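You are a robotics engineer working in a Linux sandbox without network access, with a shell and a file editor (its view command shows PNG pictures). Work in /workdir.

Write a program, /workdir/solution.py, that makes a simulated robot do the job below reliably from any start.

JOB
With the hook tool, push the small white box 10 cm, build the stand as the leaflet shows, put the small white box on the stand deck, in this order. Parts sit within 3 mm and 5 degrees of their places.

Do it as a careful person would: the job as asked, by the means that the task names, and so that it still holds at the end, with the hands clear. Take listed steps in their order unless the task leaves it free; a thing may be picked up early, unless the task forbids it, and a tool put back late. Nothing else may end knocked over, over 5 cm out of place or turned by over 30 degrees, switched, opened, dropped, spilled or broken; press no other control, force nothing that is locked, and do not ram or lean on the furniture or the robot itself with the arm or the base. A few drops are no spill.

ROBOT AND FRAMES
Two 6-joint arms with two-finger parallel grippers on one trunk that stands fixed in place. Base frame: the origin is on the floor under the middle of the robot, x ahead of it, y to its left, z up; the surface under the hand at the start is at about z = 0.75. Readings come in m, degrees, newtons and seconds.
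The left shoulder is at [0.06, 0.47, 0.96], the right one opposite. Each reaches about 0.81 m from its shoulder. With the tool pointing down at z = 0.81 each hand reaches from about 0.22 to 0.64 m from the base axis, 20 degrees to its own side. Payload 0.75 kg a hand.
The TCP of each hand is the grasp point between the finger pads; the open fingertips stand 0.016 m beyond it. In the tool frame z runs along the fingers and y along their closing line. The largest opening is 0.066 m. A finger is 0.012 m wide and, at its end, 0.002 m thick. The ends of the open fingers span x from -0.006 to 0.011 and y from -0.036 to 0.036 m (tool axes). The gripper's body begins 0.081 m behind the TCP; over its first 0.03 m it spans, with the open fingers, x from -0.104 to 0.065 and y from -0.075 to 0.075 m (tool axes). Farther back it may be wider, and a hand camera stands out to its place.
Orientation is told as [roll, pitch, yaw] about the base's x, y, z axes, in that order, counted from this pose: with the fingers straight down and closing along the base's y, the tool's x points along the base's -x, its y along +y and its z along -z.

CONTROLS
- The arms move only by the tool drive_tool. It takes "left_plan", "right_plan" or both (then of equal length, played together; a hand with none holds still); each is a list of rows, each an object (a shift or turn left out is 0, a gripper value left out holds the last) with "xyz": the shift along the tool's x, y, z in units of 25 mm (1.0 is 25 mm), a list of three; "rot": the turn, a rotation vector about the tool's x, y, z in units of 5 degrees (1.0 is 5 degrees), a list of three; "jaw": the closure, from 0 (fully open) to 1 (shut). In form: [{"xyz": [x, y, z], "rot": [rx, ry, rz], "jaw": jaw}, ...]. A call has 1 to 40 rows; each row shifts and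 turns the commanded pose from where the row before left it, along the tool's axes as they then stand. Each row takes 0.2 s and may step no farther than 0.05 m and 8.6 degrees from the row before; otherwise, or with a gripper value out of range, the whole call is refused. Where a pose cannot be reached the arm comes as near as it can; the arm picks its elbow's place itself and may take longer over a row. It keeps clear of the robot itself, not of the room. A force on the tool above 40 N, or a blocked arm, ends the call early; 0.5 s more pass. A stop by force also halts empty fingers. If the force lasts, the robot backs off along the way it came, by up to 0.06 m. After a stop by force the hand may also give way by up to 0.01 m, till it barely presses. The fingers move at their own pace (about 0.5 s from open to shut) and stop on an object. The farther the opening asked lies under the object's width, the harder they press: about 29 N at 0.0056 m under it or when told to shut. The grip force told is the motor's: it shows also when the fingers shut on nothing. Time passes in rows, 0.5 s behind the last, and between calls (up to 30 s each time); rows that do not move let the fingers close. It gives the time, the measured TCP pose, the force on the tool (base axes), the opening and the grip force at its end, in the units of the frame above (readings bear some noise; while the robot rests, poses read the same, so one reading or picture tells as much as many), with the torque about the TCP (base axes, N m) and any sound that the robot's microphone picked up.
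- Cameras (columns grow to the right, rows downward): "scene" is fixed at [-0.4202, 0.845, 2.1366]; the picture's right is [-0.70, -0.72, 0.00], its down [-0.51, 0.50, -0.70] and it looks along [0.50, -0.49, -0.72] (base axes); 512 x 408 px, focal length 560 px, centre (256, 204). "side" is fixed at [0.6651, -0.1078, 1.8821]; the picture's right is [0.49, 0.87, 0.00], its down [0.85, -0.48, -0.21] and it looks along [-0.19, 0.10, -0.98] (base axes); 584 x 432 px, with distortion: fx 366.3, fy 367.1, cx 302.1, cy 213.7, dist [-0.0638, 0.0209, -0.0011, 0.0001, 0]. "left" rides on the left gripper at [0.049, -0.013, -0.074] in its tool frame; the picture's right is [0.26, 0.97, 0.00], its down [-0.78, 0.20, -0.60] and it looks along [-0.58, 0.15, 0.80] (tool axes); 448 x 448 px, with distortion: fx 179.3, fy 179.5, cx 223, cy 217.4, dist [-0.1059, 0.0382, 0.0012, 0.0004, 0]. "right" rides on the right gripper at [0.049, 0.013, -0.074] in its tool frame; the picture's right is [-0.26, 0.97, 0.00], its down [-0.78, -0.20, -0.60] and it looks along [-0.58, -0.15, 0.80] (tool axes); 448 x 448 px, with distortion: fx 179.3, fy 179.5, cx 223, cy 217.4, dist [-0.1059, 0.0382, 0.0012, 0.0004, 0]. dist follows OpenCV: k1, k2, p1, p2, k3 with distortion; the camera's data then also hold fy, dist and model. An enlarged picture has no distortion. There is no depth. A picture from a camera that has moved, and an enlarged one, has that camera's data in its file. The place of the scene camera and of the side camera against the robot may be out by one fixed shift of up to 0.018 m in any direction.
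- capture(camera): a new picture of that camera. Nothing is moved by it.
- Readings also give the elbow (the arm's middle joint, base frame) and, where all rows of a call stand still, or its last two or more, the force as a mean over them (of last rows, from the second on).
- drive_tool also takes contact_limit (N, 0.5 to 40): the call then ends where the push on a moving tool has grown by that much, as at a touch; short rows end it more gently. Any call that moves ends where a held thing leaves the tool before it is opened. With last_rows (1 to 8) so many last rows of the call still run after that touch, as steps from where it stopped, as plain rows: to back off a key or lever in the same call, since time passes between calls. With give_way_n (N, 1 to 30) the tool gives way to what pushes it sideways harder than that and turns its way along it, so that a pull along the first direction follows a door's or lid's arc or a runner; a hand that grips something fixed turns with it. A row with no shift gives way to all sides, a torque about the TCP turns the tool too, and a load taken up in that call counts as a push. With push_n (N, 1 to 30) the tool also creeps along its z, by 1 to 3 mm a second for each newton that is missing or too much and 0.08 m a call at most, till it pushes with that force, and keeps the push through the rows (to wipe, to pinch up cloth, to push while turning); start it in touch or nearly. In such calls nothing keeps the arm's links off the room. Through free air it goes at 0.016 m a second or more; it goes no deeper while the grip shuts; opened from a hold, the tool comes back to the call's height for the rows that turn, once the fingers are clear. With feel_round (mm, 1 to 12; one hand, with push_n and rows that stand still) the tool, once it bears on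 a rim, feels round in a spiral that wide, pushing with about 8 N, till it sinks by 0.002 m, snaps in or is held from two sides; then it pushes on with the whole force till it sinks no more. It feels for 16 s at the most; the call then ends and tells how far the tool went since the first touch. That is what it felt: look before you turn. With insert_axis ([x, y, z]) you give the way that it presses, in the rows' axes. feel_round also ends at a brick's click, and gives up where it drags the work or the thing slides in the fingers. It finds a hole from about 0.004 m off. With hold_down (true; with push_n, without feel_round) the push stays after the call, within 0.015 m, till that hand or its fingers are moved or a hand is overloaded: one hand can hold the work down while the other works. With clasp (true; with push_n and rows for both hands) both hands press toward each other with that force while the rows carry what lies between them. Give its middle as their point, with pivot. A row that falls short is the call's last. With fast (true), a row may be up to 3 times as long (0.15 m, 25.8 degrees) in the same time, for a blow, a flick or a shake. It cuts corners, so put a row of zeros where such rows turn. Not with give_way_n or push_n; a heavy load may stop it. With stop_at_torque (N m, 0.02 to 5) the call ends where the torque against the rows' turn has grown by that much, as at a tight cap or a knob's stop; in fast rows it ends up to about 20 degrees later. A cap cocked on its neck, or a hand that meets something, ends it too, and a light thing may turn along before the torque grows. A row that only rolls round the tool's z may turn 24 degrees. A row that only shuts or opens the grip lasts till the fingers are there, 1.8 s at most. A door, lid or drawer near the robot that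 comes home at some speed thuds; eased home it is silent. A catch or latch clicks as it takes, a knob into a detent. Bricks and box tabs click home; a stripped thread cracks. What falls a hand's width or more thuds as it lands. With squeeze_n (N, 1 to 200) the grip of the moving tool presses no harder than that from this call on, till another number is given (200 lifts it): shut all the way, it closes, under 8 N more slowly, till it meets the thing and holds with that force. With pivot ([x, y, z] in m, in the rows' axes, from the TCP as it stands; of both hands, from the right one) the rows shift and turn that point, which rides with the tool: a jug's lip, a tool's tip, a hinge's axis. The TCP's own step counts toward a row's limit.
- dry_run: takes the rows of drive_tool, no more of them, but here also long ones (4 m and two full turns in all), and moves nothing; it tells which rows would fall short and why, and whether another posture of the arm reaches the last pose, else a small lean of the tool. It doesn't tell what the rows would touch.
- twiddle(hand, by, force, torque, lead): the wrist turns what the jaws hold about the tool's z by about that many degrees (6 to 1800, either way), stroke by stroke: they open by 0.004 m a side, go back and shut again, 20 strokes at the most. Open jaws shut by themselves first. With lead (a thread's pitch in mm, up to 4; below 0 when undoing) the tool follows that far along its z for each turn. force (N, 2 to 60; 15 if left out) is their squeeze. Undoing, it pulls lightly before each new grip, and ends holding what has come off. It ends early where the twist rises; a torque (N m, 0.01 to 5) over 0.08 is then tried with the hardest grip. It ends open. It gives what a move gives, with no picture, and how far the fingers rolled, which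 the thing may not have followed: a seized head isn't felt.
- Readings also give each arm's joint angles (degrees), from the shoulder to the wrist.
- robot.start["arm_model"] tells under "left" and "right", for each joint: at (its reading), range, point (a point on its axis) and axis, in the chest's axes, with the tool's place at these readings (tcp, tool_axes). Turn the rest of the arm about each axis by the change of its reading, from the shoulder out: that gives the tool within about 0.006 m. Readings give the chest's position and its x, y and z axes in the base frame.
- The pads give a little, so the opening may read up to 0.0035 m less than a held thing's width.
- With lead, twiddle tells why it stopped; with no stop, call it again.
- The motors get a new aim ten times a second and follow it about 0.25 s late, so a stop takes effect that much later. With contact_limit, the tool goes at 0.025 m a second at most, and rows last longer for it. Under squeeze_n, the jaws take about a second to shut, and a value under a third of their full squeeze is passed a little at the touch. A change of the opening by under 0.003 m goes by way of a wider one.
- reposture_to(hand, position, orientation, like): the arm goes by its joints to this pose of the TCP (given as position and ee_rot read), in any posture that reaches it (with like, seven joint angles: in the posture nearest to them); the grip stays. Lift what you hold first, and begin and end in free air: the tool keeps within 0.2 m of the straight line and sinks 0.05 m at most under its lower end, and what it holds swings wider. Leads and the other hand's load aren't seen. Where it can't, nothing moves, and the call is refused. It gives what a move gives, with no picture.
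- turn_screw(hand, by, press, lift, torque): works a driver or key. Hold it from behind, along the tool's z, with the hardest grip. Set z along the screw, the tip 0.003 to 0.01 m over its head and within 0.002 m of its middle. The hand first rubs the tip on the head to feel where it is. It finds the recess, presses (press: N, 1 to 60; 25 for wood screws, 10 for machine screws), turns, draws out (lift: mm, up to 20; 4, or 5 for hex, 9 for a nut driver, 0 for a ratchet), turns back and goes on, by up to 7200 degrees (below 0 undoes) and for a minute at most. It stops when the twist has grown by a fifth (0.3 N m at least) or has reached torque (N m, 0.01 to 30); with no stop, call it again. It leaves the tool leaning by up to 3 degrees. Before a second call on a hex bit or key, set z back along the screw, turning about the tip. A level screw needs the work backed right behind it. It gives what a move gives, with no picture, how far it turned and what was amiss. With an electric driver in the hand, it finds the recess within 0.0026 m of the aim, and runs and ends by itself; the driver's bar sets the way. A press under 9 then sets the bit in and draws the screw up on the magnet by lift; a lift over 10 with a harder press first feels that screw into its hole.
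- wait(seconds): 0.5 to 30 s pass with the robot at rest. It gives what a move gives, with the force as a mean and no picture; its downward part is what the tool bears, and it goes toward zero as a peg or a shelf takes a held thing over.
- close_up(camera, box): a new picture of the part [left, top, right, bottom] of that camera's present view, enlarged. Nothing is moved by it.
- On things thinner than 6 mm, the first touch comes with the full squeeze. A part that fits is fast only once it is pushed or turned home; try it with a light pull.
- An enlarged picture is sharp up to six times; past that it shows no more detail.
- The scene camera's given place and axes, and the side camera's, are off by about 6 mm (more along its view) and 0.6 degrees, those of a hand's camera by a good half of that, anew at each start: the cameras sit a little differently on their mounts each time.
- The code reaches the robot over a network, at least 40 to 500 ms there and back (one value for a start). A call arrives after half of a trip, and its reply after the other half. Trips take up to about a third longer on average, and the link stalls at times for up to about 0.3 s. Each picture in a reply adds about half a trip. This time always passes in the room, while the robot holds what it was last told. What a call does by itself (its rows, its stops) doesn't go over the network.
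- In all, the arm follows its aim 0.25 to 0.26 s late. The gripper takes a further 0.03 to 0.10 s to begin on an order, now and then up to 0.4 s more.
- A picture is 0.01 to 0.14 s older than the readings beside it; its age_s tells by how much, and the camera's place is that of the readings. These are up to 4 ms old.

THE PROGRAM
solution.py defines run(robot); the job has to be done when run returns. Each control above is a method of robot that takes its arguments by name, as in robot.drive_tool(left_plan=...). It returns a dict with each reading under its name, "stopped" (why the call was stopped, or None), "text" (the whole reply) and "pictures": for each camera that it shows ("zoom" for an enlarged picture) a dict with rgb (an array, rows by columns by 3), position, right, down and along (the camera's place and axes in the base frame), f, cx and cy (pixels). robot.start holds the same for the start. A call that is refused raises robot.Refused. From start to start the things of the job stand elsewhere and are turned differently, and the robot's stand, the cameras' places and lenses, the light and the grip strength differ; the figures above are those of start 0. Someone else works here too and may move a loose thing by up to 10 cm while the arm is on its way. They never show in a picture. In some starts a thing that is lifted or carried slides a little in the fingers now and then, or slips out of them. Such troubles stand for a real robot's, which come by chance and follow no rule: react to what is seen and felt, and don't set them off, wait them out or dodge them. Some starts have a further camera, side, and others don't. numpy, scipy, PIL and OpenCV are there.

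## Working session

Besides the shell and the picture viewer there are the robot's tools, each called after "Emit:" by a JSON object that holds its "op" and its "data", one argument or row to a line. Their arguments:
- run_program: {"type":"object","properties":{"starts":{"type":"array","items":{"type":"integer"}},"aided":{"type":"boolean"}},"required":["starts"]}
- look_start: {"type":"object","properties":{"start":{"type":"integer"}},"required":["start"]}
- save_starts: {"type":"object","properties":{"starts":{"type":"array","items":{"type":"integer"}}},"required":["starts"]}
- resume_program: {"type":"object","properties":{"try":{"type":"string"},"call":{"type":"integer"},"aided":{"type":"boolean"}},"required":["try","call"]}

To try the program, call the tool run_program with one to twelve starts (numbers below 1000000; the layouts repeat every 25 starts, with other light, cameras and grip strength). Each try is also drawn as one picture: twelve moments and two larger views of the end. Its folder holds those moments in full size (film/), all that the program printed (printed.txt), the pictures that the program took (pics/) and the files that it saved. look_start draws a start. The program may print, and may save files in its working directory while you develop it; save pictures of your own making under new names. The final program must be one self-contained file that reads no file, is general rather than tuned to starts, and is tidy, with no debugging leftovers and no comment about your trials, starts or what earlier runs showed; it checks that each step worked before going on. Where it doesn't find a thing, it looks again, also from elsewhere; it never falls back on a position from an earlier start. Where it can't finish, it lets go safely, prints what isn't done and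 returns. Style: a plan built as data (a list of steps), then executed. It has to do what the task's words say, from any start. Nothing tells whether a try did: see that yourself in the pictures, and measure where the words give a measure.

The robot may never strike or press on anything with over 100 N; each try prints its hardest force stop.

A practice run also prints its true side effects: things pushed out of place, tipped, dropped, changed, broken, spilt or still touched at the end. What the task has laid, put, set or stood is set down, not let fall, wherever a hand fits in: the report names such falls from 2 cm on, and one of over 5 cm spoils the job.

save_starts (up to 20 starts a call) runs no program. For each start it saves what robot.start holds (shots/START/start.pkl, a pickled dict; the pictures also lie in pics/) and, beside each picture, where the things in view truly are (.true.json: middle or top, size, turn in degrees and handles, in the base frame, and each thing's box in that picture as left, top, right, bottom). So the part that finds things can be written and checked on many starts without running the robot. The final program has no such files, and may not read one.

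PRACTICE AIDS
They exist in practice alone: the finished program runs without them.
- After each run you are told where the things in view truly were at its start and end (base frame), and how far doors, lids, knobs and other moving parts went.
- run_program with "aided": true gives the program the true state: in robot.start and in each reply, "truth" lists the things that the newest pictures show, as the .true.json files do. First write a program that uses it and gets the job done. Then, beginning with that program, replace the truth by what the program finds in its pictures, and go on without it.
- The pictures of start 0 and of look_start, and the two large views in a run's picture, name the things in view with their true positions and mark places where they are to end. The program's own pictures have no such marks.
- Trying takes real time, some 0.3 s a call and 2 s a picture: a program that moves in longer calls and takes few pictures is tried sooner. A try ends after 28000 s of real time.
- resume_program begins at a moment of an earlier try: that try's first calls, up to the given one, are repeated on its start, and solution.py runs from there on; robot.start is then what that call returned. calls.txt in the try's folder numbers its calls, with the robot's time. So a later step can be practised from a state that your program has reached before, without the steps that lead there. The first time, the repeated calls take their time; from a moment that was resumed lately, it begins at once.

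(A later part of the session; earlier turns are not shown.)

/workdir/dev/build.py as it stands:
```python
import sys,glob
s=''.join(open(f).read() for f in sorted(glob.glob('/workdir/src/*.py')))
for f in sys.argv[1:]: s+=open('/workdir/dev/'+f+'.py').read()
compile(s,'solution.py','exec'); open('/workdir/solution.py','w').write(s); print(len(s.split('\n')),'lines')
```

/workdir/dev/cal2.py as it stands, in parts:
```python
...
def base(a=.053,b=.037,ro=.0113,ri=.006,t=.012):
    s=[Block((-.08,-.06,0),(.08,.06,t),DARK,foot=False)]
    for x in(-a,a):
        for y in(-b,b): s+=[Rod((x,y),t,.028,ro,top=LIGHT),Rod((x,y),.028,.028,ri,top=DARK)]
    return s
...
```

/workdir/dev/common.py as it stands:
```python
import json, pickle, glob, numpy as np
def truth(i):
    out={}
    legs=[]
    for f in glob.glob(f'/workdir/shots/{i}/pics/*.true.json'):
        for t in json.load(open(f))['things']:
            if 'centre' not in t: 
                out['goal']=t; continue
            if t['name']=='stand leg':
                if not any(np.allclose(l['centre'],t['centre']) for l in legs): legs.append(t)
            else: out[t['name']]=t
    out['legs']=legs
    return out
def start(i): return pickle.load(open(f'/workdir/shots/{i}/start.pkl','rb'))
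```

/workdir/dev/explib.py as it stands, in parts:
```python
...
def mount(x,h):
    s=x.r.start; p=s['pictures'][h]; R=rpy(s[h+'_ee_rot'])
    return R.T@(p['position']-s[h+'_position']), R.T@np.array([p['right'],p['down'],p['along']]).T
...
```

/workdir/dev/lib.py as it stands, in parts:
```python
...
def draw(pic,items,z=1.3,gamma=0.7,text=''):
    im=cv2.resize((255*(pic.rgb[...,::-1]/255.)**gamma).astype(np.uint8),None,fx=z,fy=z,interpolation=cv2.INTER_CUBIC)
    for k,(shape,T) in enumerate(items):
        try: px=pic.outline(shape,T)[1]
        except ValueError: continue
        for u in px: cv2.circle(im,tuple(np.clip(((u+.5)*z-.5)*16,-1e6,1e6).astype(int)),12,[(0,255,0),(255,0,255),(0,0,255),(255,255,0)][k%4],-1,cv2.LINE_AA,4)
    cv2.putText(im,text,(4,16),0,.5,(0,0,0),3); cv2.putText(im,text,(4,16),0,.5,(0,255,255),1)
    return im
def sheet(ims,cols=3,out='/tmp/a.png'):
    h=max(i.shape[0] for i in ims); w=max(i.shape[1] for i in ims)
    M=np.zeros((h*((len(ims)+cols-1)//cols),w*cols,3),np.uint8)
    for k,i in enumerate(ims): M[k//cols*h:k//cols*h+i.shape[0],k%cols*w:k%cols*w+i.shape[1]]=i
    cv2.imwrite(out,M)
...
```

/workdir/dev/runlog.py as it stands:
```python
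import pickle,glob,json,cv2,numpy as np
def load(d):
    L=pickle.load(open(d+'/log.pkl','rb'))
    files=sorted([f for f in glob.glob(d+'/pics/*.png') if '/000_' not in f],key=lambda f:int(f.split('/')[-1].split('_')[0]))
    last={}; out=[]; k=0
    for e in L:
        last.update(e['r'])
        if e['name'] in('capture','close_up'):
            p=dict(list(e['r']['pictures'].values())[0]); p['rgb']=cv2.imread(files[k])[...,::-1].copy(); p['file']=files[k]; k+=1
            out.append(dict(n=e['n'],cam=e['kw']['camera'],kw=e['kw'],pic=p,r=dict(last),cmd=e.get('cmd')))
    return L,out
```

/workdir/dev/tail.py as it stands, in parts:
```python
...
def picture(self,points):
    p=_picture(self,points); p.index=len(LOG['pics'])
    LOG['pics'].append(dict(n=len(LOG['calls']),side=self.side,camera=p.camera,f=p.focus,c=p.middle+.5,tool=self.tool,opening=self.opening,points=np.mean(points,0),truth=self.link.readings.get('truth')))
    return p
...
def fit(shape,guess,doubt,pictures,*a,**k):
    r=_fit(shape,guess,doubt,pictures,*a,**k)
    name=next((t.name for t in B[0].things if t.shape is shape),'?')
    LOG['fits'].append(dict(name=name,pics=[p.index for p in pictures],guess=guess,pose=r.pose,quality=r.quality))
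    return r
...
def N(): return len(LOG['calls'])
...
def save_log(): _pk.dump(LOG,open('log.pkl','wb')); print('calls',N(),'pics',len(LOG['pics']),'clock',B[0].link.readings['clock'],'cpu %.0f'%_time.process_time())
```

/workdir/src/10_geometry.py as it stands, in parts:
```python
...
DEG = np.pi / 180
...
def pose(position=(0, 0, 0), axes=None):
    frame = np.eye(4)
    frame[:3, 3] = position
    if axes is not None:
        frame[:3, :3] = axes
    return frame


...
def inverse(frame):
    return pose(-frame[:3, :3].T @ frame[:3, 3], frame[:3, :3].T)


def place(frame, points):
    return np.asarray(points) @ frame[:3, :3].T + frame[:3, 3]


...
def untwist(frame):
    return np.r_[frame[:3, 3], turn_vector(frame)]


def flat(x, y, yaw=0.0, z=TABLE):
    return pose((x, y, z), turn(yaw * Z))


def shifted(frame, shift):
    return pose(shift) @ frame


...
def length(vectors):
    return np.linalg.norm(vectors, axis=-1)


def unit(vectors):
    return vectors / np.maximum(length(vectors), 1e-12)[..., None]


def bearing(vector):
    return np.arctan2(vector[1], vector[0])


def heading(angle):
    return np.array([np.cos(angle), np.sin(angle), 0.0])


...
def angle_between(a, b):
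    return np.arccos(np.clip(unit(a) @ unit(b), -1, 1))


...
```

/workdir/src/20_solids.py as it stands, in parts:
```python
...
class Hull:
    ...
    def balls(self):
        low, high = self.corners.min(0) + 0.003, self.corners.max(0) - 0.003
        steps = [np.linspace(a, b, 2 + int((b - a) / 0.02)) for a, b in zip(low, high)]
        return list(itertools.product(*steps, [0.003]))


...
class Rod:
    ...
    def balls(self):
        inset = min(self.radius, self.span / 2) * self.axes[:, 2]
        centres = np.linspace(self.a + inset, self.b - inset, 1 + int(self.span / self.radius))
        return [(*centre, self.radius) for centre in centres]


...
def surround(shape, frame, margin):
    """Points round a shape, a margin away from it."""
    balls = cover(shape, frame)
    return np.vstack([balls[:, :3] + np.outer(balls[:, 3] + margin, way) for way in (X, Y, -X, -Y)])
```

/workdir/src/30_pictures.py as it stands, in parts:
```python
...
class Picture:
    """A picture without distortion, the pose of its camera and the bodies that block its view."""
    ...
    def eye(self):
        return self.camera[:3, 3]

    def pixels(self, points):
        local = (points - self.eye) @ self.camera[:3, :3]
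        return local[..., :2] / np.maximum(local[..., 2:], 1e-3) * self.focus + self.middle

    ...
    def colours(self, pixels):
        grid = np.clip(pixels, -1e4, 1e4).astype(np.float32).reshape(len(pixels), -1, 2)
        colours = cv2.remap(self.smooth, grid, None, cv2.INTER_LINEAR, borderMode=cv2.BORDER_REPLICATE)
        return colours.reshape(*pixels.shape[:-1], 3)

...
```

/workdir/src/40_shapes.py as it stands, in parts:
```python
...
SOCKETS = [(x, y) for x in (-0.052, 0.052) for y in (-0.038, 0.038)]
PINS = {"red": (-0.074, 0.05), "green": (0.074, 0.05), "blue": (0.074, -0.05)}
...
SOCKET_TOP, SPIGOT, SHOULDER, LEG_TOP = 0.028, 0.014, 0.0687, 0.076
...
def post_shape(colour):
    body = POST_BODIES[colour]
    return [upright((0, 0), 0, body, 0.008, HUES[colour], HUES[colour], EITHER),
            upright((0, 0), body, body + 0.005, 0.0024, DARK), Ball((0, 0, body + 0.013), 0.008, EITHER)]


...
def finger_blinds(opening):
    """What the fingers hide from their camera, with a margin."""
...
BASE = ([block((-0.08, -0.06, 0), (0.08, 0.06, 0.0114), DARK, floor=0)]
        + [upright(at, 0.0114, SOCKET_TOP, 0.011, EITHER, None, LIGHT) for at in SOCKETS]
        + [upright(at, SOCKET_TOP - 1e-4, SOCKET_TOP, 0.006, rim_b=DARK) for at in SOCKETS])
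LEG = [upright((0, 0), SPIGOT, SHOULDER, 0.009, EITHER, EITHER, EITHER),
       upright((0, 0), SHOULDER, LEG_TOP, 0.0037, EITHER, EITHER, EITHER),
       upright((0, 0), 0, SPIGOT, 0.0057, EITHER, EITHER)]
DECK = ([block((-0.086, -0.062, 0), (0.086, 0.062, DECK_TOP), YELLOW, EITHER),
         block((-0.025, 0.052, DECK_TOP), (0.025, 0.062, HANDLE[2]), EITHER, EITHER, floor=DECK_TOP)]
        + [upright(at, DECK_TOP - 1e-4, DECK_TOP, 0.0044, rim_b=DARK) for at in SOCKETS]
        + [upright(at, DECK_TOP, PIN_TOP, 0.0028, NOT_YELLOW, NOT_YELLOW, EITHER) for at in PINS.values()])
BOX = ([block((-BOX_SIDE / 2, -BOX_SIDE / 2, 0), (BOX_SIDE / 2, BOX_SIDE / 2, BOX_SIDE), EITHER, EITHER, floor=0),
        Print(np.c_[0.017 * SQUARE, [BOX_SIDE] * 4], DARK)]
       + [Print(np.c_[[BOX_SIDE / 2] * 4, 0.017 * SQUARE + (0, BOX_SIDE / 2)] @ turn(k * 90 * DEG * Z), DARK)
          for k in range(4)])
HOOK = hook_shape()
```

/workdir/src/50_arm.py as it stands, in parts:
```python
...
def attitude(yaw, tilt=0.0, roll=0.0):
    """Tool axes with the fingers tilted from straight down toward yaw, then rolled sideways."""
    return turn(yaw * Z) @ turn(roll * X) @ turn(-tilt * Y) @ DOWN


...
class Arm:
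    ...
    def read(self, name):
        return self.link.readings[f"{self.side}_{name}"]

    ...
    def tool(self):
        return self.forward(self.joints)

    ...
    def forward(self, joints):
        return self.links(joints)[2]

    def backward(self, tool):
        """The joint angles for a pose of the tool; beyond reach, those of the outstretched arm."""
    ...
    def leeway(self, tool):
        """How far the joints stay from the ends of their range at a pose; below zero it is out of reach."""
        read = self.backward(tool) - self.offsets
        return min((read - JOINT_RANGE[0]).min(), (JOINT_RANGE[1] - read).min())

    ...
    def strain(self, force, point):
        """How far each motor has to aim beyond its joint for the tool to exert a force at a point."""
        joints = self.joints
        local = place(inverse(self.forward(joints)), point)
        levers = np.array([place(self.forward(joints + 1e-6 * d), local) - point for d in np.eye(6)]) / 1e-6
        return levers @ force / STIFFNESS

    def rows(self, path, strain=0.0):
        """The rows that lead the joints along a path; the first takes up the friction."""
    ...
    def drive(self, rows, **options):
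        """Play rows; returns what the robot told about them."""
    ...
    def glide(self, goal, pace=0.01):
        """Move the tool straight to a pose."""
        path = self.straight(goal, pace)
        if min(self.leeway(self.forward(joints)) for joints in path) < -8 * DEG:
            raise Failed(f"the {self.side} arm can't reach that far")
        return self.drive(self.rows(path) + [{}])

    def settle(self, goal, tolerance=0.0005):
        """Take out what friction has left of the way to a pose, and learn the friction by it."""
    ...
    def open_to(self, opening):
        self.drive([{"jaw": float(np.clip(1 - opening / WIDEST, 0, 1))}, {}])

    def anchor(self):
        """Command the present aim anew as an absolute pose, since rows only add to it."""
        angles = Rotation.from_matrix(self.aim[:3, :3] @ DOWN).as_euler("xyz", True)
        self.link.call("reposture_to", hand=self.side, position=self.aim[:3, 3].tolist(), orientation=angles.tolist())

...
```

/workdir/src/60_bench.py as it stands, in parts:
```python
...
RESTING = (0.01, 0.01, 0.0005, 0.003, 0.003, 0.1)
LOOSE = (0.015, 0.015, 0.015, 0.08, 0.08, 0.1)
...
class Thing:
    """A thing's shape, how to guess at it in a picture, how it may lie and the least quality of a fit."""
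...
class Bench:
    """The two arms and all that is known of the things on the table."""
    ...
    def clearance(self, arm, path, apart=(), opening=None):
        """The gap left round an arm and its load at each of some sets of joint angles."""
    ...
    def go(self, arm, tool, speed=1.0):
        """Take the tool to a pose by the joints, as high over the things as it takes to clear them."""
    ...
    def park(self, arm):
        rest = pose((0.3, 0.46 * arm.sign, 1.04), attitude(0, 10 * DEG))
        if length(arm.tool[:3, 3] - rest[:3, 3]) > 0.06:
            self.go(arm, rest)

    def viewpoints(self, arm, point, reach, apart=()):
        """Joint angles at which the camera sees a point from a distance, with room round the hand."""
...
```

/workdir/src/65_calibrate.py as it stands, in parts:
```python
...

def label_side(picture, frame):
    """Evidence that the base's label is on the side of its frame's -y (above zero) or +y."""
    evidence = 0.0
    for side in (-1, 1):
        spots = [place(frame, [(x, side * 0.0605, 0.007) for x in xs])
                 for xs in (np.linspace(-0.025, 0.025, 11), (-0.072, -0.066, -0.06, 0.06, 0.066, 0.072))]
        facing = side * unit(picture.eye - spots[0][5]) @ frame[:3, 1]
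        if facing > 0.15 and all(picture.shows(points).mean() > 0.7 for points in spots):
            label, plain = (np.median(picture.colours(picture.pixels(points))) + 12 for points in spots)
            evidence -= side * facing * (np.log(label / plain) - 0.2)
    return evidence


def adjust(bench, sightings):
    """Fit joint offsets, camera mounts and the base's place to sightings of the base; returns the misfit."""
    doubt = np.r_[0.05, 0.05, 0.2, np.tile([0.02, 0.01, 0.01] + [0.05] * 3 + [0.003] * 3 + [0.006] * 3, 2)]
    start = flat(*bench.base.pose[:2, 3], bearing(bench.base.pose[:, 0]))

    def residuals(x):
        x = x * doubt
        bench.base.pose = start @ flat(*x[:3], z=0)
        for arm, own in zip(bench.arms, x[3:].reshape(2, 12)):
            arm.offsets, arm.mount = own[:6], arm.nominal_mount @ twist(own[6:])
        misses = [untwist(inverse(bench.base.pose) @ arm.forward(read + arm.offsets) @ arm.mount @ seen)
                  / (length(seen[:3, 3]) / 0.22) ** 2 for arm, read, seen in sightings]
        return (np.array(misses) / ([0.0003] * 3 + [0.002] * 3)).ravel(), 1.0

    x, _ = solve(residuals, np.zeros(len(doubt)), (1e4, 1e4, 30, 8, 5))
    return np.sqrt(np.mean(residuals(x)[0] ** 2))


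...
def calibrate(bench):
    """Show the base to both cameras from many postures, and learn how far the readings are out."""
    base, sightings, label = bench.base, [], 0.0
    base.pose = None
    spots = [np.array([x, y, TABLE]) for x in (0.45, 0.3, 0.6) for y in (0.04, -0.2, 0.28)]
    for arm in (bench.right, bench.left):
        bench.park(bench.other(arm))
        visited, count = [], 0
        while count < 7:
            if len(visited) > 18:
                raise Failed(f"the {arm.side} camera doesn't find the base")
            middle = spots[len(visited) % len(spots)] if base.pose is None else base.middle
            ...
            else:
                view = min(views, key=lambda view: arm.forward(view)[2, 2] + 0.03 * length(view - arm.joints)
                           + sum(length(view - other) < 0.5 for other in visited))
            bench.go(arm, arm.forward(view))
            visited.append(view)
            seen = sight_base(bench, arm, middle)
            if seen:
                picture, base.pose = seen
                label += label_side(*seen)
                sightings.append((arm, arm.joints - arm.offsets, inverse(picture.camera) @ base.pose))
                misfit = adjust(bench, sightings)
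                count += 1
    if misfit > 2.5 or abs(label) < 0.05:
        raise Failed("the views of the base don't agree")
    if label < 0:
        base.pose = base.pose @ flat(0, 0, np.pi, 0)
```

Emit:
{"op": "run_program", "data": {
  "starts": [0,2,7],
  "aided": true
}}

```text
start 0: the program ran to its end; ended at 227 s after 63 calls; force stops 0; side effects: none; picture: runs/007_start0/film.png
truly, at the start (base frame, m): hook tool middle [0.719, 0.26, 0.771], turned -87.0 degrees; small white box middle [0.5, 0.175, 0.784], turned -61.0 degrees; stand base middle [0.453, -0.016, 0.764], turned 16.0 degrees; stand deck middle [0.548, -0.272, 0.778], turned 27.0 degrees; stand leg middle [0.468, 0.423, 0.794], turned -85.0 degrees; stand leg middle [0.476, 0.319, 0.794], turned -85.0 degrees; stand leg middle [0.358, 0.414, 0.794], turned -85.0 degrees; stand leg middle [0.366, 0.311, 0.794], turned -85.0 degrees; red marker post middle [0.347, -0.297, 0.787], turned -91.0 degrees; green marker post middle [0.41, -0.167, 0.776], turned -47.0 degrees; blue marker post middle [0.378, -0.51, 0.77], turned -25.0 degrees; stand deck top [0.549, -0.276, 0.77], turned 27.0 degrees; deck tray middle [0.421, -0.358, 0.758], turned -91.0 degrees; leg tray middle [0.417, 0.367, 0.76], turned -85.0 degrees
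truly, at the end (base frame, m): hook tool middle [0.719, 0.26, 0.771], turned -87.0 degrees; small white box middle [0.5, 0.175, 0.784], turned -61.0 degrees; stand base middle [0.453, -0.016, 0.764], turned 16.0 degrees; stand deck middle [0.548, -0.272, 0.778], turned 27.0 degrees; stand leg middle [0.468, 0.423, 0.794], turned -85.0 degrees; stand leg middle [0.476, 0.319, 0.794], turned -85.0 degrees; stand leg middle [0.358, 0.414, 0.794], turned -85.0 degrees; stand leg middle [0.366, 0.311, 0.794], turned -85.0 degrees; red marker post middle [0.347, -0.297, 0.787], turned -91.0 degrees; green marker post middle [0.41, -0.167, 0.776], turned -47.0 degrees; blue marker post middle [0.378, -0.51, 0.77], turned -25.0 degrees; stand deck top [0.549, -0.276, 0.77], turned 27.0 degrees; deck tray middle [0.421, -0.358, 0.758], turned -91.0 degrees; leg tray middle [0.417, 0.367, 0.76], turned -85.0 degrees; table scale tare button middle [0.494, 0.57, 0.769], slid to -0.0 (shut 0.0, open 0.002); box stand leaflet middle [0.81, -0.3, 0.883], turned -90.0 degrees
truly, parts that move: table scale tare button slides from 0 (shut) to 2 (open) mm: -0 at the start, -0 to -0 on the way, -0 at the end
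label 0.00 7 right q 0.93 misfit 0.07 [-0.1 -0.2 -0.1 2.8 0.9 0.8] [450.0 2.4 750.0] [0.0 0.0 -158.6]
label -0.15 9 right q 0.48 misfit 0.38 [0.1 -0.2 0.1 1.5 0.5 6.5] [448.7 -9.6 750.0] [0.0 0.0 -164.2]
label 0.00 12 right q 0.84 misfit 0.47 [0.0 0.0 -0.0 1.6 0.7 6.0] [447.7 -11.2 750.0] [0.0 0.0 -163.7]
label 0.00 14 right q 0.91 misfit 0.51 [0.0 -0.2 0.2 1.6 0.7 6.3] [446.8 -12.1 750.0] [0.0 0.0 -164.0]
label 0.00 17 right q 0.95 misfit 0.54 [-0.0 -0.2 0.1 1.6 0.7 6.2] [447.3 -11.7 750.0] [0.0 0.0 -163.9]
label -0.07 19 right q 0.86 misfit 0.60 [-0.0 -0.2 0.1 1.6 0.7 6.2] [447.3 -11.6 750.0] [0.0 0.0 -163.9]
label 0.04 22 right q 0.81 misfit 0.62 [-0.0 -0.2 0.1 1.6 0.7 6.1] [447.0 -11.9 750.0] [0.0 0.0 -163.9]
label -0.02 26 left q 0.94 misfit 0.58 [-0.6 0.2 0.1 2.6 1.5 0.7] [446.4 -11.4 750.0] [0.0 0.0 -163.8]
label 0.30 28 left q 0.84 misfit 0.56 [-0.8 -0.0 -0.2 2.9 2.1 0.6] [446.8 -11.7 750.0] [0.0 0.0 -163.8]
label 0.01 31 left q 0.81 misfit 0.64 [-1.0 0.1 -0.3 2.9 2.1 0.4] [448.1 -12.9 750.0] [0.0 0.0 -164.0]
label 0.00 33 left q 0.84 misfit 0.66 [-1.0 0.2 -0.5 2.9 2.1 0.5] [448.8 -13.6 750.0] [0.0 0.0 -164.1]
label 0.27 36 left q 0.80 misfit 0.66 [-0.9 0.3 -0.7 2.9 2.1 0.6] [449.4 -14.1 750.0] [0.0 0.0 -164.1]
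label 0.00 38 left q 0.92 misfit 0.66 [-0.9 0.5 -0.7 3.0 2.1 0.6] [449.5 -14.3 750.0] [0.0 0.0 -164.1]
label 0.00 40 left q 0.94 misfit 0.65 [-0.9 0.5 -0.7 3.0 2.1 0.6] [449.5 -14.3 750.0] [0.0 0.0 -164.1]
fingers left 1.00 [-0.0 0.2 -1.1] [-0.0 0.0 0.0]
fingers right 1.00 [0.3 -0.1 -0.1] [0.0 0.0 -0.0]
base [449.5 -14.3 750.0] [0.0 0.0 -164.1] [0.453, -0.016, 0.764] 16.0
calls 63 pics 25 clock 226.8 cpu 11

start 2: the program ran to its end; ended at 237 s after 65 calls; force stops 0; side effects: none; picture: runs/007_start2/film.png
truly, at the start (base frame, m): hook tool middle [0.683, 0.312, 0.771], turned -84.0 degrees; small white box middle [0.705, 0.267, 0.784], turned -101.0 degrees; stand base middle [0.446, -0.104, 0.764], turned -56.0 degrees; stand deck middle [0.463, -0.345, 0.782], turned -30.0 degrees; stand leg middle [0.408, 0.468, 0.794], turned -83.0 degrees; stand leg middle [0.419, 0.365, 0.794], turned -83.0 degrees; stand leg middle [0.298, 0.456, 0.794], turned -83.0 degrees; stand leg middle [0.31, 0.352, 0.794], turned -83.0 degrees; red marker post middle [0.285, -0.286, 0.787], turned -84.0 degrees; green marker post middle [0.313, -0.092, 0.776], turned 10.0 degrees; blue marker post middle [0.29, -0.346, 0.774], turned -6.0 degrees; stand deck top [0.46, -0.349, 0.774], turned -30.0 degrees; deck tray middle [0.365, -0.339, 0.758], turned -84.0 degrees; box stand leaflet middle [0.728, -0.261, 0.883], turned -98.0 degrees; leg tray middle [0.359, 0.41, 0.76], turned -83.0 degrees
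truly, at the end (base frame, m): hook tool middle [0.683, 0.312, 0.771], turned -84.0 degrees; small white box middle [0.705, 0.267, 0.784], turned -101.0 degrees; stand base middle [0.446, -0.104, 0.764], turned -56.0 degrees; stand deck middle [0.463, -0.345, 0.782], turned -30.0 degrees; stand leg middle [0.408, 0.468, 0.794], turned -83.0 degrees; stand leg middle [0.419, 0.365, 0.794], turned -83.0 degrees; stand leg middle [0.298, 0.456, 0.794], turned -83.0 degrees; stand leg middle [0.31, 0.352, 0.794], turned -83.0 degrees; red marker post middle [0.285, -0.286, 0.787], turned -84.0 degrees; green marker post middle [0.313, -0.092, 0.776], turned 10.0 degrees; blue marker post middle [0.29, -0.346, 0.774], turned -6.0 degrees; deck tray middle [0.365, -0.339, 0.758], turned -84.0 degrees; leg tray middle [0.359, 0.41, 0.76], turned -83.0 degrees; table scale tare button middle [0.444, 0.62, 0.769], slid to -0.0 (shut 0.0, open 0.002); box stand leaflet middle [0.728, -0.261, 0.883], turned -98.0 degrees; table scale middle [0.53, 0.675, 0.759], turned -90.0 degrees
truly, parts that move: table scale tare button slides from 0 (shut) to 2 (open) mm: -0 at the start, -0 to -0 on the way, -0 at the end
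label 0.00 7 right q 0.94 misfit 0.05 [0.1 -0.0 -0.1 -2.3 -1.8 -0.4] [457.6 -106.3 750.0] [0.0 0.0 -54.4]
label 0.20 10 right q 0.79 misfit 0.20 [0.0 -0.0 -0.1 -2.5 -1.8 1.6] [454.7 -109.4 750.0] [0.0 0.0 -56.4]
label 0.13 13 right q 0.86 misfit 0.24 [0.0 0.2 -0.1 -2.5 -1.8 1.4] [457.5 -110.7 750.0] [0.0 0.0 -56.3]
label 0.00 16 right q 0.86 misfit 0.43 [0.0 0.2 -0.2 -2.5 -1.7 1.4] [457.1 -110.9 750.0] [0.0 0.0 -56.3]
label 0.03 19 right q 0.86 misfit 0.42 [0.0 0.2 -0.2 -2.5 -1.7 1.4] [457.1 -110.9 750.0] [0.0 0.0 -56.2]
label 0.00 22 right q 0.94 misfit 0.45 [-0.0 0.2 -0.2 -2.5 -1.7 1.4] [457.1 -111.0 750.0] [0.0 0.0 -56.2]
label 0.00 24 right q 0.86 misfit 0.45 [-0.0 0.2 -0.2 -2.5 -1.7 1.4] [457.0 -111.0 750.0] [0.0 0.0 -56.2]
label 0.00 28 left q 0.90 misfit 0.43 [1.2 0.1 0.1 -2.2 0.6 0.7] [450.7 -104.2 750.0] [0.0 0.0 -55.2]
label 0.00 30 left q 0.80 misfit 0.47 [1.5 -0.2 0.2 -2.3 1.2 0.3] [448.2 -101.7 750.0] [0.0 0.0 -54.8]
label -0.01 33 left q 0.84 misfit 0.51 [1.5 -0.4 0.5 -2.3 1.0 0.4] [447.5 -100.9 750.0] [0.0 0.0 -54.7]
label 0.00 35 left q 0.95 misfit 0.59 [1.5 -0.5 0.5 -2.3 0.9 0.5] [447.8 -101.2 750.0] [0.0 0.0 -54.8]
label -0.15 38 left q 0.80 misfit 0.62 [1.5 -0.4 0.4 -2.4 1.0 0.5] [447.9 -101.5 750.0] [0.0 0.0 -54.7]
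label 0.00 40 left q 0.84 misfit 0.62 [1.5 -0.4 0.4 -2.4 1.0 0.6] [448.0 -101.5 750.0] [0.0 0.0 -54.8]
label 0.00 42 left q 0.85 misfit 0.61 [1.5 -0.4 0.4 -2.4 1.0 0.6] [447.9 -101.4 750.0] [0.0 0.0 -54.8]
fingers left 0.97 [0.9 0.1 -0.8] [0.0 -0.0 -0.0]
fingers right 0.99 [0.3 0.1 -0.4] [-0.0 0.0 0.0]
base [447.9 -101.4 750.0] [0.0 0.0 -54.8] [0.446, -0.104, 0.764] -56.0
calls 65 pics 25 clock 236.5 cpu 10

start 7: the program crashed; ended at 164 s after 46 calls; force stops 0; side effects: none; picture: runs/007_start7/film.png
truly, at the start (base frame, m): hook tool middle [0.66, 0.228, 0.771], turned -90.0 degrees; small white box middle [0.734, 0.319, 0.784], turned -80.0 degrees; stand base middle [0.47, -0.002, 0.764], turned -88.0 degrees; stand deck middle [0.393, -0.416, 0.78], turned -60.0 degrees; stand leg middle [0.435, 0.469, 0.794], turned -81.0 degrees; stand leg middle [0.451, 0.367, 0.794], turned -81.0 degrees; stand leg middle [0.326, 0.453, 0.794], turned -81.0 degrees; stand leg middle [0.342, 0.35, 0.794], turned -81.0 degrees; red marker post middle [0.304, -0.272, 0.787], turned -94.0 degrees; green marker post middle [0.316, -0.097, 0.776], turned -11.0 degrees; blue marker post middle [0.243, -0.135, 0.77], turned 6.0 degrees; stand deck top [0.389, -0.418, 0.772], turned -60.0 degrees; leg tray middle [0.388, 0.41, 0.76], turned -81.0 degrees; deck tray middle [0.375, -0.336, 0.758], turned -94.0 degrees
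truly, at the end (base frame, m): hook tool middle [0.66, 0.228, 0.771], turned -90.0 degrees; small white box middle [0.734, 0.319, 0.784], turned -80.0 degrees; stand base middle [0.47, -0.002, 0.764], turned -88.0 degrees; stand deck middle [0.393, -0.416, 0.78], turned -60.0 degrees; stand leg middle [0.435, 0.469, 0.794], turned -81.0 degrees; stand leg middle [0.451, 0.367, 0.794], turned -81.0 degrees; stand leg middle [0.326, 0.453, 0.794], turned -81.0 degrees; stand leg middle [0.342, 0.35, 0.794], turned -81.0 degrees; red marker post middle [0.304, -0.272, 0.787], turned -94.0 degrees; green marker post middle [0.316, -0.097, 0.776], turned -11.0 degrees; blue marker post middle [0.243, -0.135, 0.77], turned 6.0 degrees; stand deck top [0.389, -0.418, 0.772], turned -60.0 degrees; leg tray middle [0.388, 0.41, 0.76], turned -81.0 degrees; deck tray middle [0.375, -0.336, 0.758], turned -94.0 degrees; table scale tare button middle [0.444, 0.62, 0.769], slid to -0.0 (shut 0.0, open 0.002); table scale middle [0.53, 0.675, 0.759], turned -90.0 degrees
truly, parts that move: table scale tare button slides from 0 (shut) to 2 (open) mm: -0 at the start, -0 to -0 on the way, -0 at the end
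label 0.02 8 right q 0.92 misfit 0.04 [0.1 0.2 0.1 -2.0 0.4 -0.6] [470.8 -8.7 750.0] [0.0 0.0 90.9]
label 0.00 10 right q 0.79 misfit 0.26 [-0.0 0.1 -0.0 -2.2 0.8 -0.7] [473.3 -10.7 750.0] [0.0 0.0 90.9]
label -0.31 13 right q 0.91 misfit 0.35 [0.0 -0.0 0.1 -2.2 0.7 -0.5] [474.1 -9.7 750.0] [0.0 0.0 90.7]
label -0.07 15 right q 0.89 misfit 0.38 [-0.0 -0.0 0.0 -2.2 0.7 -0.5] [474.4 -9.4 750.0] [0.0 0.0 90.7]
label -0.19 17 right q 0.90 misfit 0.39 [0.0 -0.0 0.0 -2.2 0.7 -0.5] [474.4 -9.4 750.0] [0.0 0.0 90.8]
label 0.00 20 right q 0.91 misfit 0.40 [0.0 0.1 -0.0 -2.2 0.7 -0.5] [474.4 -9.3 750.0] [0.0 0.0 90.8]
label 0.00 22 right q 0.88 misfit 0.47 [0.0 0.1 -0.1 -2.2 0.7 -0.5] [474.3 -9.1 750.0] [0.0 0.0 90.7]
label 0.00 27 left q 0.94 misfit 0.44 [0.5 -0.0 -0.0 -1.6 0.8 1.2] [467.4 -3.0 750.0] [0.0 0.0 91.6]
label 0.00 29 left q 0.82 misfit 0.43 [0.4 -0.1 -0.2 -1.4 1.0 1.3] [468.2 -3.6 750.0] [0.0 0.0 91.5]
label -0.21 32 left q 0.90 misfit 0.46 [0.3 0.1 -0.3 -1.3 1.0 1.2] [468.7 -4.1 750.0] [0.0 0.0 91.4]
label -0.30 34 left q 0.86 misfit 0.45 [0.4 0.1 -0.3 -1.3 1.0 1.2] [468.6 -4.0 750.0] [0.0 0.0 91.4]
label 0.00 37 left q 0.84 misfit 0.50 [0.4 0.2 -0.4 -1.3 1.1 1.2] [468.4 -3.9 750.0] [0.0 0.0 91.5]
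label -0.03 39 left q 0.86 misfit 0.49 [0.4 0.2 -0.4 -1.3 1.1 1.2] [468.4 -3.9 750.0] [0.0 0.0 91.5]
label 0.00 41 left q 0.96 misfit 0.52 [0.4 0.2 -0.4 -1.3 1.0 1.2] [468.5 -3.9 750.0] [0.0 0.0 91.4]
fingers left 1.00 [0.6 0.3 -1.1] [0.0 0.0 -0.0]
calls 46 pics 17 clock 164.2 cpu 9
Traceback (most recent call last):
  File "solution.py", line 976, in run
    b.go(a,a.forward(min(V,key=lambda v:a.forward(v)[2,2]+.3*a.forward(v)[0,0]))); a.picture(P+np.c_[SQUARE,[0]*4]*.18)
                     ~~~^^^^^^^^^^^^^^^^^^^^^^^^^^^^^^^^^^^^^^^^^^^^^^^^^^^^^^^
ValueError: min() iterable argument is empty
```

```bash
cd /workdir/dev && cat >> lib.py <<'E'
class Run:
    def __init__(s,d):
        s.d=d=glob.glob(f'/workdir/runs/{d}')[0] if not d.startswith('/') else d; s.name=d.split('/')[-1]; s.start=int(d.split('start')[-1])
        s.L=pickle.load(open(d+'/log.pkl','rb')); s.calls,s.pics,s.fits=s.L['calls'],s.L['pics'],s.L['fits']
        s.files=sorted([f for f in glob.glob(d+'/pics/*_zoom.png')],key=lambda f:int(f.split('/')[-1].split('_')[0]))
        zs=[k+1 for k,c in enumerate(s.calls) if c['name']=='close_up']; s.files=s.files[len(s.files)-len(zs):] if len(s.files)>len(zs) else s.files
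        s.file=dict(zip(zs,s.files))
    def pic(s,i):
        e=s.pics[i]; p=Picture(dict(rgb=cv2.imread(s.file[e['n']])[...,::-1].copy(),f=e['f'],cx=e['c'][0],cy=e['c'][1]),e['camera'],[(finger_blinds(e['opening']),e['tool'])]); p.e=e; return p
    def view(s,i,z=.8,gamma=.7):
        p=s.pic(i); last={}; i%=len(s.pics)
        for f in s.fits:
            if i in f['pics'] and f['name']!='?' and f['quality']>=last.get(f['name'],f)['quality']-.03: last[f['name']]=f
        return draw(p,[(shape_of(n),f['pose']) for n,f in last.items()],z,gamma,'%d c%d %s '%(i,p.e['n'],p.e['side'][0])+' '.join('%s %.2f'%(n[:5],f['quality']) for n,f in last.items()))
    def truth(s,name): return [t for t in s.L['start']['truth'] if t['name']==name and 'centre' in t]
def shape_of(n):
    n=n.split()[0]
    return post_shape(n) if n in PINS else globals().get(n.upper(),LEG)
E
cat > t.py <<'E'
from lib import *
ims=[]
for d in('007_start0','007_start2'):
  r=Run(d)
  for i in range(14):
    p=r.pic(i); T=max((f for f in r.fits if i in f['pics']),key=lambda f:f['quality'])['pose']
    if T[:3,0]@heading(r.truth('stand base')[0]['yaw']*DEG)<0: T=T@flat(0,0,np.pi,0)
    for side in(-1,1):
        fa=side*unit(p.eye-place(T,[0,side*.06,.006]))@T[:3,1]
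        if fa>.15:
            gx,gz=np.meshgrid(np.arange(-.09,.09,.0006),np.arange(.02,-.008,-.0004)); im=(255*(p.colours(p.pixels(place(T,np.stack([gx,0*gx+side*.0602,gz],-1))))[...,::-1]/255)**.7).astype(np.uint8).copy()
            cv2.putText(im,'%d %d %.2f'%(i,side,fa),(2,12),0,.4,(0,255,255)); ims.append(im)
sheet(ims,4)
E
python t.py
```

```text
(no output)
```

View /tmp/a.png

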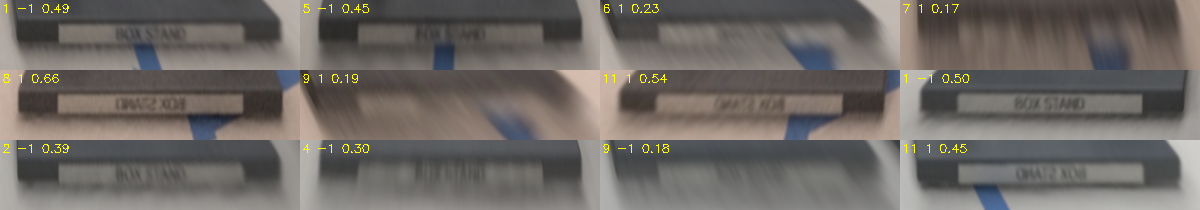

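```bash
cd /workdir/dev && cat > t.py <<'E'
from lib import *
ims=[]
r=Run('007_start2'); ims.append(draw(r.pic(24),[],2.0,.9)[::-1,::-1]); tops=[]
for d,i in(('007_start2',0),('007_start7',13)):
    r=Run(d); p=r.pic(i); T=max((f for f in r.fits if i in f['pics']),key=lambda f:f['quality'])['pose']
    gx,gy=np.meshgrid(np.arange(-.09,.09,.0003),np.arange(.067,-.067,-.0003)); tops.append((255*(p.colours(p.pixels(place(T,np.stack([gx,gy,0*gx+.012],-1))))[...,::-1]/255)**.5).astype(np.uint8))
cv2.imwrite('/tmp/a.png',np.hstack([ims[0][:894],np.vstack(tops)[:894]]))
E
python t.py
```

```text
(no output)
```

View /tmp/a.png

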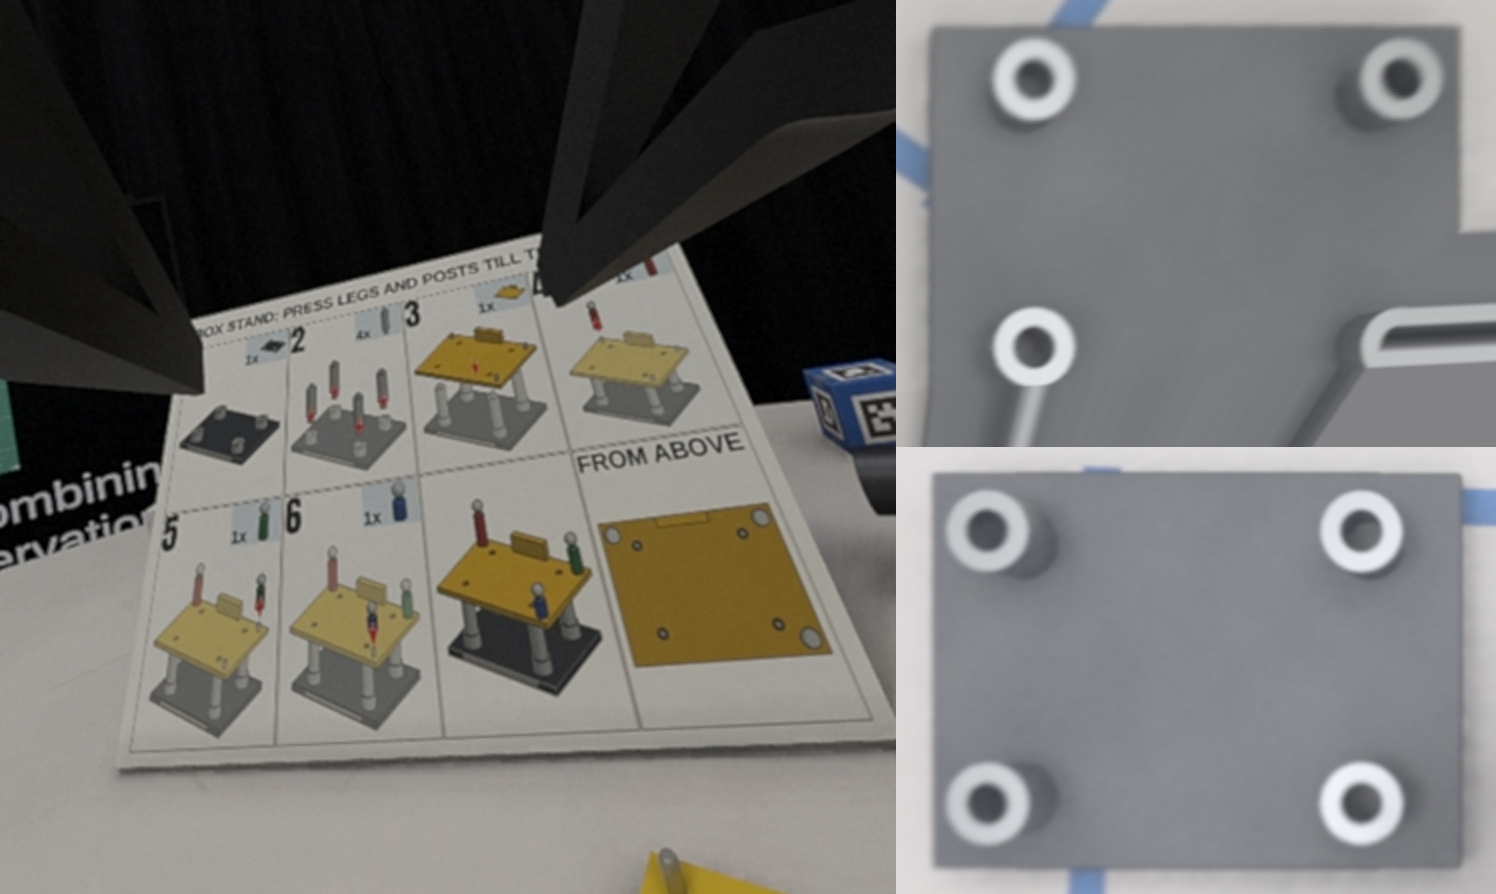

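```bash
cd /workdir && python - <<'E'
import re
s=open('src/65_calibrate.py').read()
s=s[:s.index('def label_side')]+s[s.index('def adjust'):]
s=s.replace('''    base, sightings, label = bench.base, [], 0.0
''','''    base, sightings = bench.base, []
''').replace('''                label += label_side(*seen)
''','').replace(" or abs(label) < 0.05","").replace('''    if label < 0:
        base.pose = base.pose @ flat(0, 0, np.pi, 0)
''','')
open('src/65_calibrate.py','w').write(s)
E
cat > dev/xc.py <<'E'

GRIP=np.array([.003,0,.008])
def tp(t,dz=None): return flat(*t['centre'][:2],t['yaw']*DEG,t['foot_top_z'][0] if dz is None else t['centre'][2]+dz)
def setup(robot):
    b=Bench(robot)
    for a in b.arms: b.park(a); a.anchor()
    calibrate(b)
    b.W=b.base.pose@inverse(tp(TR['stand base']))
    if b.W[0,0]<0: b.base.pose=b.base.pose@flat(0,0,np.pi,0); b.W=b.base.pose@inverse(tp(TR['stand base']))
    b.legs=[Thing('leg',LEG,pose=tp(t)) for t in TR['legs']]
    b.deck=Thing('deck',DECK,pose=tp(TR['stand deck'],-.016),doubt=LOOSE); b.box=Thing('box',BOX,pose=tp(TR['small white box']))
    b.hook=Thing('hook',HOOK,pose=tp(TR['hook tool'],.001)@pose((-.2085,-.0835,0)),doubt=(.01,.01,.001,.02,.02,.1))
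    b.posts={c:Thing(c+' post',post_shape(c),pose=tp(TR[c+' marker post'])) for c in PINS if c+' marker post' in TR}
    b.things+=b.legs+[b.deck,b.box,b.hook]+list(b.posts.values())
    return b
def look(b,a,t,reach=.2,off=30,r=.008):
    V=b.viewpoints(a,t.middle,reach); q=a.joints
    b.go(a,a.forward(min(V,key=lambda v:abs(angle_between(Z,place(a.forward(v),a.mount[:3,3])-t.middle)-off*DEG)+.15*length(v-q))))
    return refit(b,a,t,r)
def refit(b,a,t,r=.003,p=None):
    p=p or a.picture(surround(t.shape,t.pose,.012)); f=fit(t.shape,t.pose,t.doubt,[p],r); f=fit(t.shape,f.pose,t.doubt,[p],.002)
    print(N(),'look',t.name,'%.2f'%f.quality,(f.pose-t.pose)[:3,3]*1e3); t.pose=f.pose; return f
def at(point,axes): return pose(point-axes@GRIP,axes)
def near(P):
    t=min([t for t in B[0].link.readings['truth'] if 'centre' in t],key=lambda t:length(t['centre']-P)); return '%s %s tilt %s %s'%(t['name'],t['centre'],t['tilt'],t['foot_top_z'])
def inhand(a,t,p=None):
    p=p or a.picture(surround(t.shape,a.tool@a.hold,.012)); f=fit(t.shape,a.tool@a.hold,(.002,.0005,.003,.02,.08,.02),[p],.003,about=a.tool@pose(GRIP))
    h=inverse(a.tool)@f.pose; print(N(),'inhand %.2f'%f.quality,untwist(pose(-GRIP)@h@inverse(a.hold)@pose(GRIP))*([1e3]*3+[1/DEG]*3),'w',a.opening); a.hold=h; return p
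E
cat > dev/x2.py <<'E'

def run(robot):
    try:
        b=setup(robot); a=b.left; o=b.right
        socks=sorted(SOCKETS,key=lambda s:length(place(b.base.pose,(*s,0))-a.shoulder))
        for k,(leg,s,tilt) in enumerate(zip(sorted(b.legs,key=lambda l:l.pose[1,3]),socks[1::-1],(25,12))):
            look(b,a,leg,.17)
            P=place(leg.pose,(0,0,.047)); C=[at(P,attitude(y*DEG,tilt*DEG)) for y in range(-150,151,15)]; C=[T for T in C if a.leeway(T)>8*DEG]
            G=min(C,key=lambda T:abs(a.backward(T)[5])-40*min(.015,b.clearance(a,[a.backward(T)],[leg],.04)[0]))
            a.open_to(.04); b.go(a,shifted(G,.05*Z)); refit(b,a,leg); G=at(place(leg.pose,(0,0,.047)),G[:3,:3])
            a.glide(G); print('miss',untwist(inverse(G)@a.tool)[:3]*1e3,end=' '); n=N(); a.settle(G); print(N()-n,untwist(inverse(G)@a.tool)[:3]*1e3)
            a.open_to(0); a.load,a.hold=leg,inverse(a.tool)@leg.pose; inhand(a,leg)
            a.glide(shifted(a.tool,.05*Z),.005); inhand(a,leg)
            S=place(b.base.pose,(*s,SOCKET_TOP)); C=[flat(*S[:2],y*DEG,S[2])@inverse(a.hold) for y in range(0,360,10)]
            C=[T for T in C if a.leeway(T)>0]; T=max(C,key=lambda T:min(a.leeway(T),.3)+20*min(.015,b.clearance(a,[a.backward(T)],[leg])[0])-.1*abs(a.backward(T)[5])); yaw=bearing((T@a.hold)[:,0])
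            b.go(a,shifted(T,.04*Z)); a.glide(shifted(T,.006*Z),.005)
            if k==0:
                V=[v for v in b.viewpoints(o,S,.24)]; b.go(o,o.forward(max(V,key=lambda v:o.forward(v)[2,2]))); o.picture(a.balls(a.joints)[:-4,:3])
            for it in range(2):
                p=a.picture(surround(BASE,b.base.pose,.005)); f=fit(BASE,b.base.pose,RESTING,[p],.003,bodies=[(LEG,a.tool@a.hold)]); print('base %.2f'%f.quality,(place(f.pose,(*s,SOCKET_TOP))-S)*1e3); b.base.pose=f.pose
                inhand(a,leg); S=place(b.base.pose,(*s,SOCKET_TOP)); T=flat(*S[:2],yaw,S[2])@inverse(a.hold)
                n=N(); a.settle(shifted(T,(.004-.002*it)*Z),.0004); print('settled',N()-n,((a.tool@a.hold)[:3,3]-S)*1e3)
            o.picture(S+.02*np.r_[np.eye(3),-np.eye(3)])
            a.glide(shifted(T,-.006*Z),.002); print('in',((a.tool@a.hold)[:3,3]-S)*1e3,a.read('ft_force'))
            o.picture(S+.02*np.r_[np.eye(3),-np.eye(3)])
            a.glide(shifted(T,-.014*Z),.002); print('in',((a.tool@a.hold)[:3,3]-S)*1e3,a.read('ft_force'))
            for F in(4,8,12,16,20):
                told=a.drive(a.rows([a.backward(shifted(T,-.014*Z))],a.strain(-F*Z,S))+[{}]); print(F,((a.tool@a.hold)[:3,3]-S)*1e3,a.read('ft_force'))
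                if 'click' in told: break
            o.picture(S+.02*np.r_[np.eye(3),-np.eye(3)]); print(near(S+.03*Z)); inhand(a,leg)
            a.drive(a.rows([a.joints])); a.open_to(.035); a.load=None; leg.pose=flat(*S[:2],0,S[2]-SPIGOT); a.glide(shifted(a.tool,.05*Z)); leg.doubt=LOOSE; refit(b,a,leg); print(near(S+.03*Z))
    except Exception: _tb.print_exc()
    finally: save_log()
E
python dev/build.py tail xc x2; cd dev; python -c "
import common
for i in range(25):
    t=common.truth(i); f=lambda n:'%4.0f %4.0f %4.0f'%(t[n]['centre'][0]*1e3,t[n]['centre'][1]*1e3,t[n]['yaw']) if n in t else ' '*14
    print('%2d'%i,'|'.join(f(n) for n in('stand base','stand deck','hook tool','small white box','box stand leaflet')))"
```

```text
1005 lines
 0  453  -16   16| 548 -272   27| 719  260  -87| 500  175  -61|              
 1  483 -102 -169| 446 -384   10| 721  298  -82| 453  190   93|              
 2  446 -104  -56| 463 -345  -30| 683  312  -84| 705  267 -101| 728 -261  -98
 3  497  -34   61| 577 -356  129| 828  224  -80| 554  174   46|              
 4  411  164 -104| 520 -230 -123| 730  376  -82| 774  447 -104| 741 -181  -91
 5  423  144  -25| 439 -194   -1| 707  226  -79| 705  349  -74|              
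 6  466  172  -95| 537 -329   41| 713  219  -80| 701  252  -82|              
 7  470   -2  -88| 393 -416  -60| 660  228  -90| 734  319  -80|              
 8  465  -26 -104| 452 -275   -6| 715  298  -77| 702  343 -124|              
 9  426   10 -169| 507 -403  135| 700  157  -78| 728  272  -59|              
10  437  -12  146| 452 -279    9| 709  220  -81| 750  354 -115|              
11  420   -5  -78| 514 -379  -29| 720  246  -77| 406  204 -106| 746 -238  -89
12  420  -45  124| 428 -239 -167| 718  279  -85| 691  420  -83|              
13  414  -14   -5| 506 -271 -134| 722  256  -84| 730  286  -72|              
14  404  -93   33| 456 -304  143| 695  256  -79| 754  388  -69| 699 -246  -97
15  438  177   -8| 469 -206 -148| 711  318  -75| 761  348  -96|              
16  393   61  -16| 420 -199  -85| 699  343  -79| 442  222  135| 707 -220  -90
17  494  192   97| 524 -242   -4| 701  354  -90| 732  417  -88| 745 -195  -93
18  407   44  120| 462 -328  107| 671  284  -84| 684  392 -126|              
19  434   46  100| 437 -412   59| 708  252  -82| 712  293  -78|              
20  506   27   -5| 475 -464   94| 751  241  -83| 745  339  -74|              
21  407   92   96| 540 -175  -82| 692  278  -78| 715  405  -85|              
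22  419   30  -11| 514 -224  -65| 669  286  -90| 724  303 -114|              
23  392   83  158| 498 -246  176| 682  154  -81| 682  265  -86|              
24  394   -2   63| 516 -407  119| 653  161  -89| 717  246  -71|              
```

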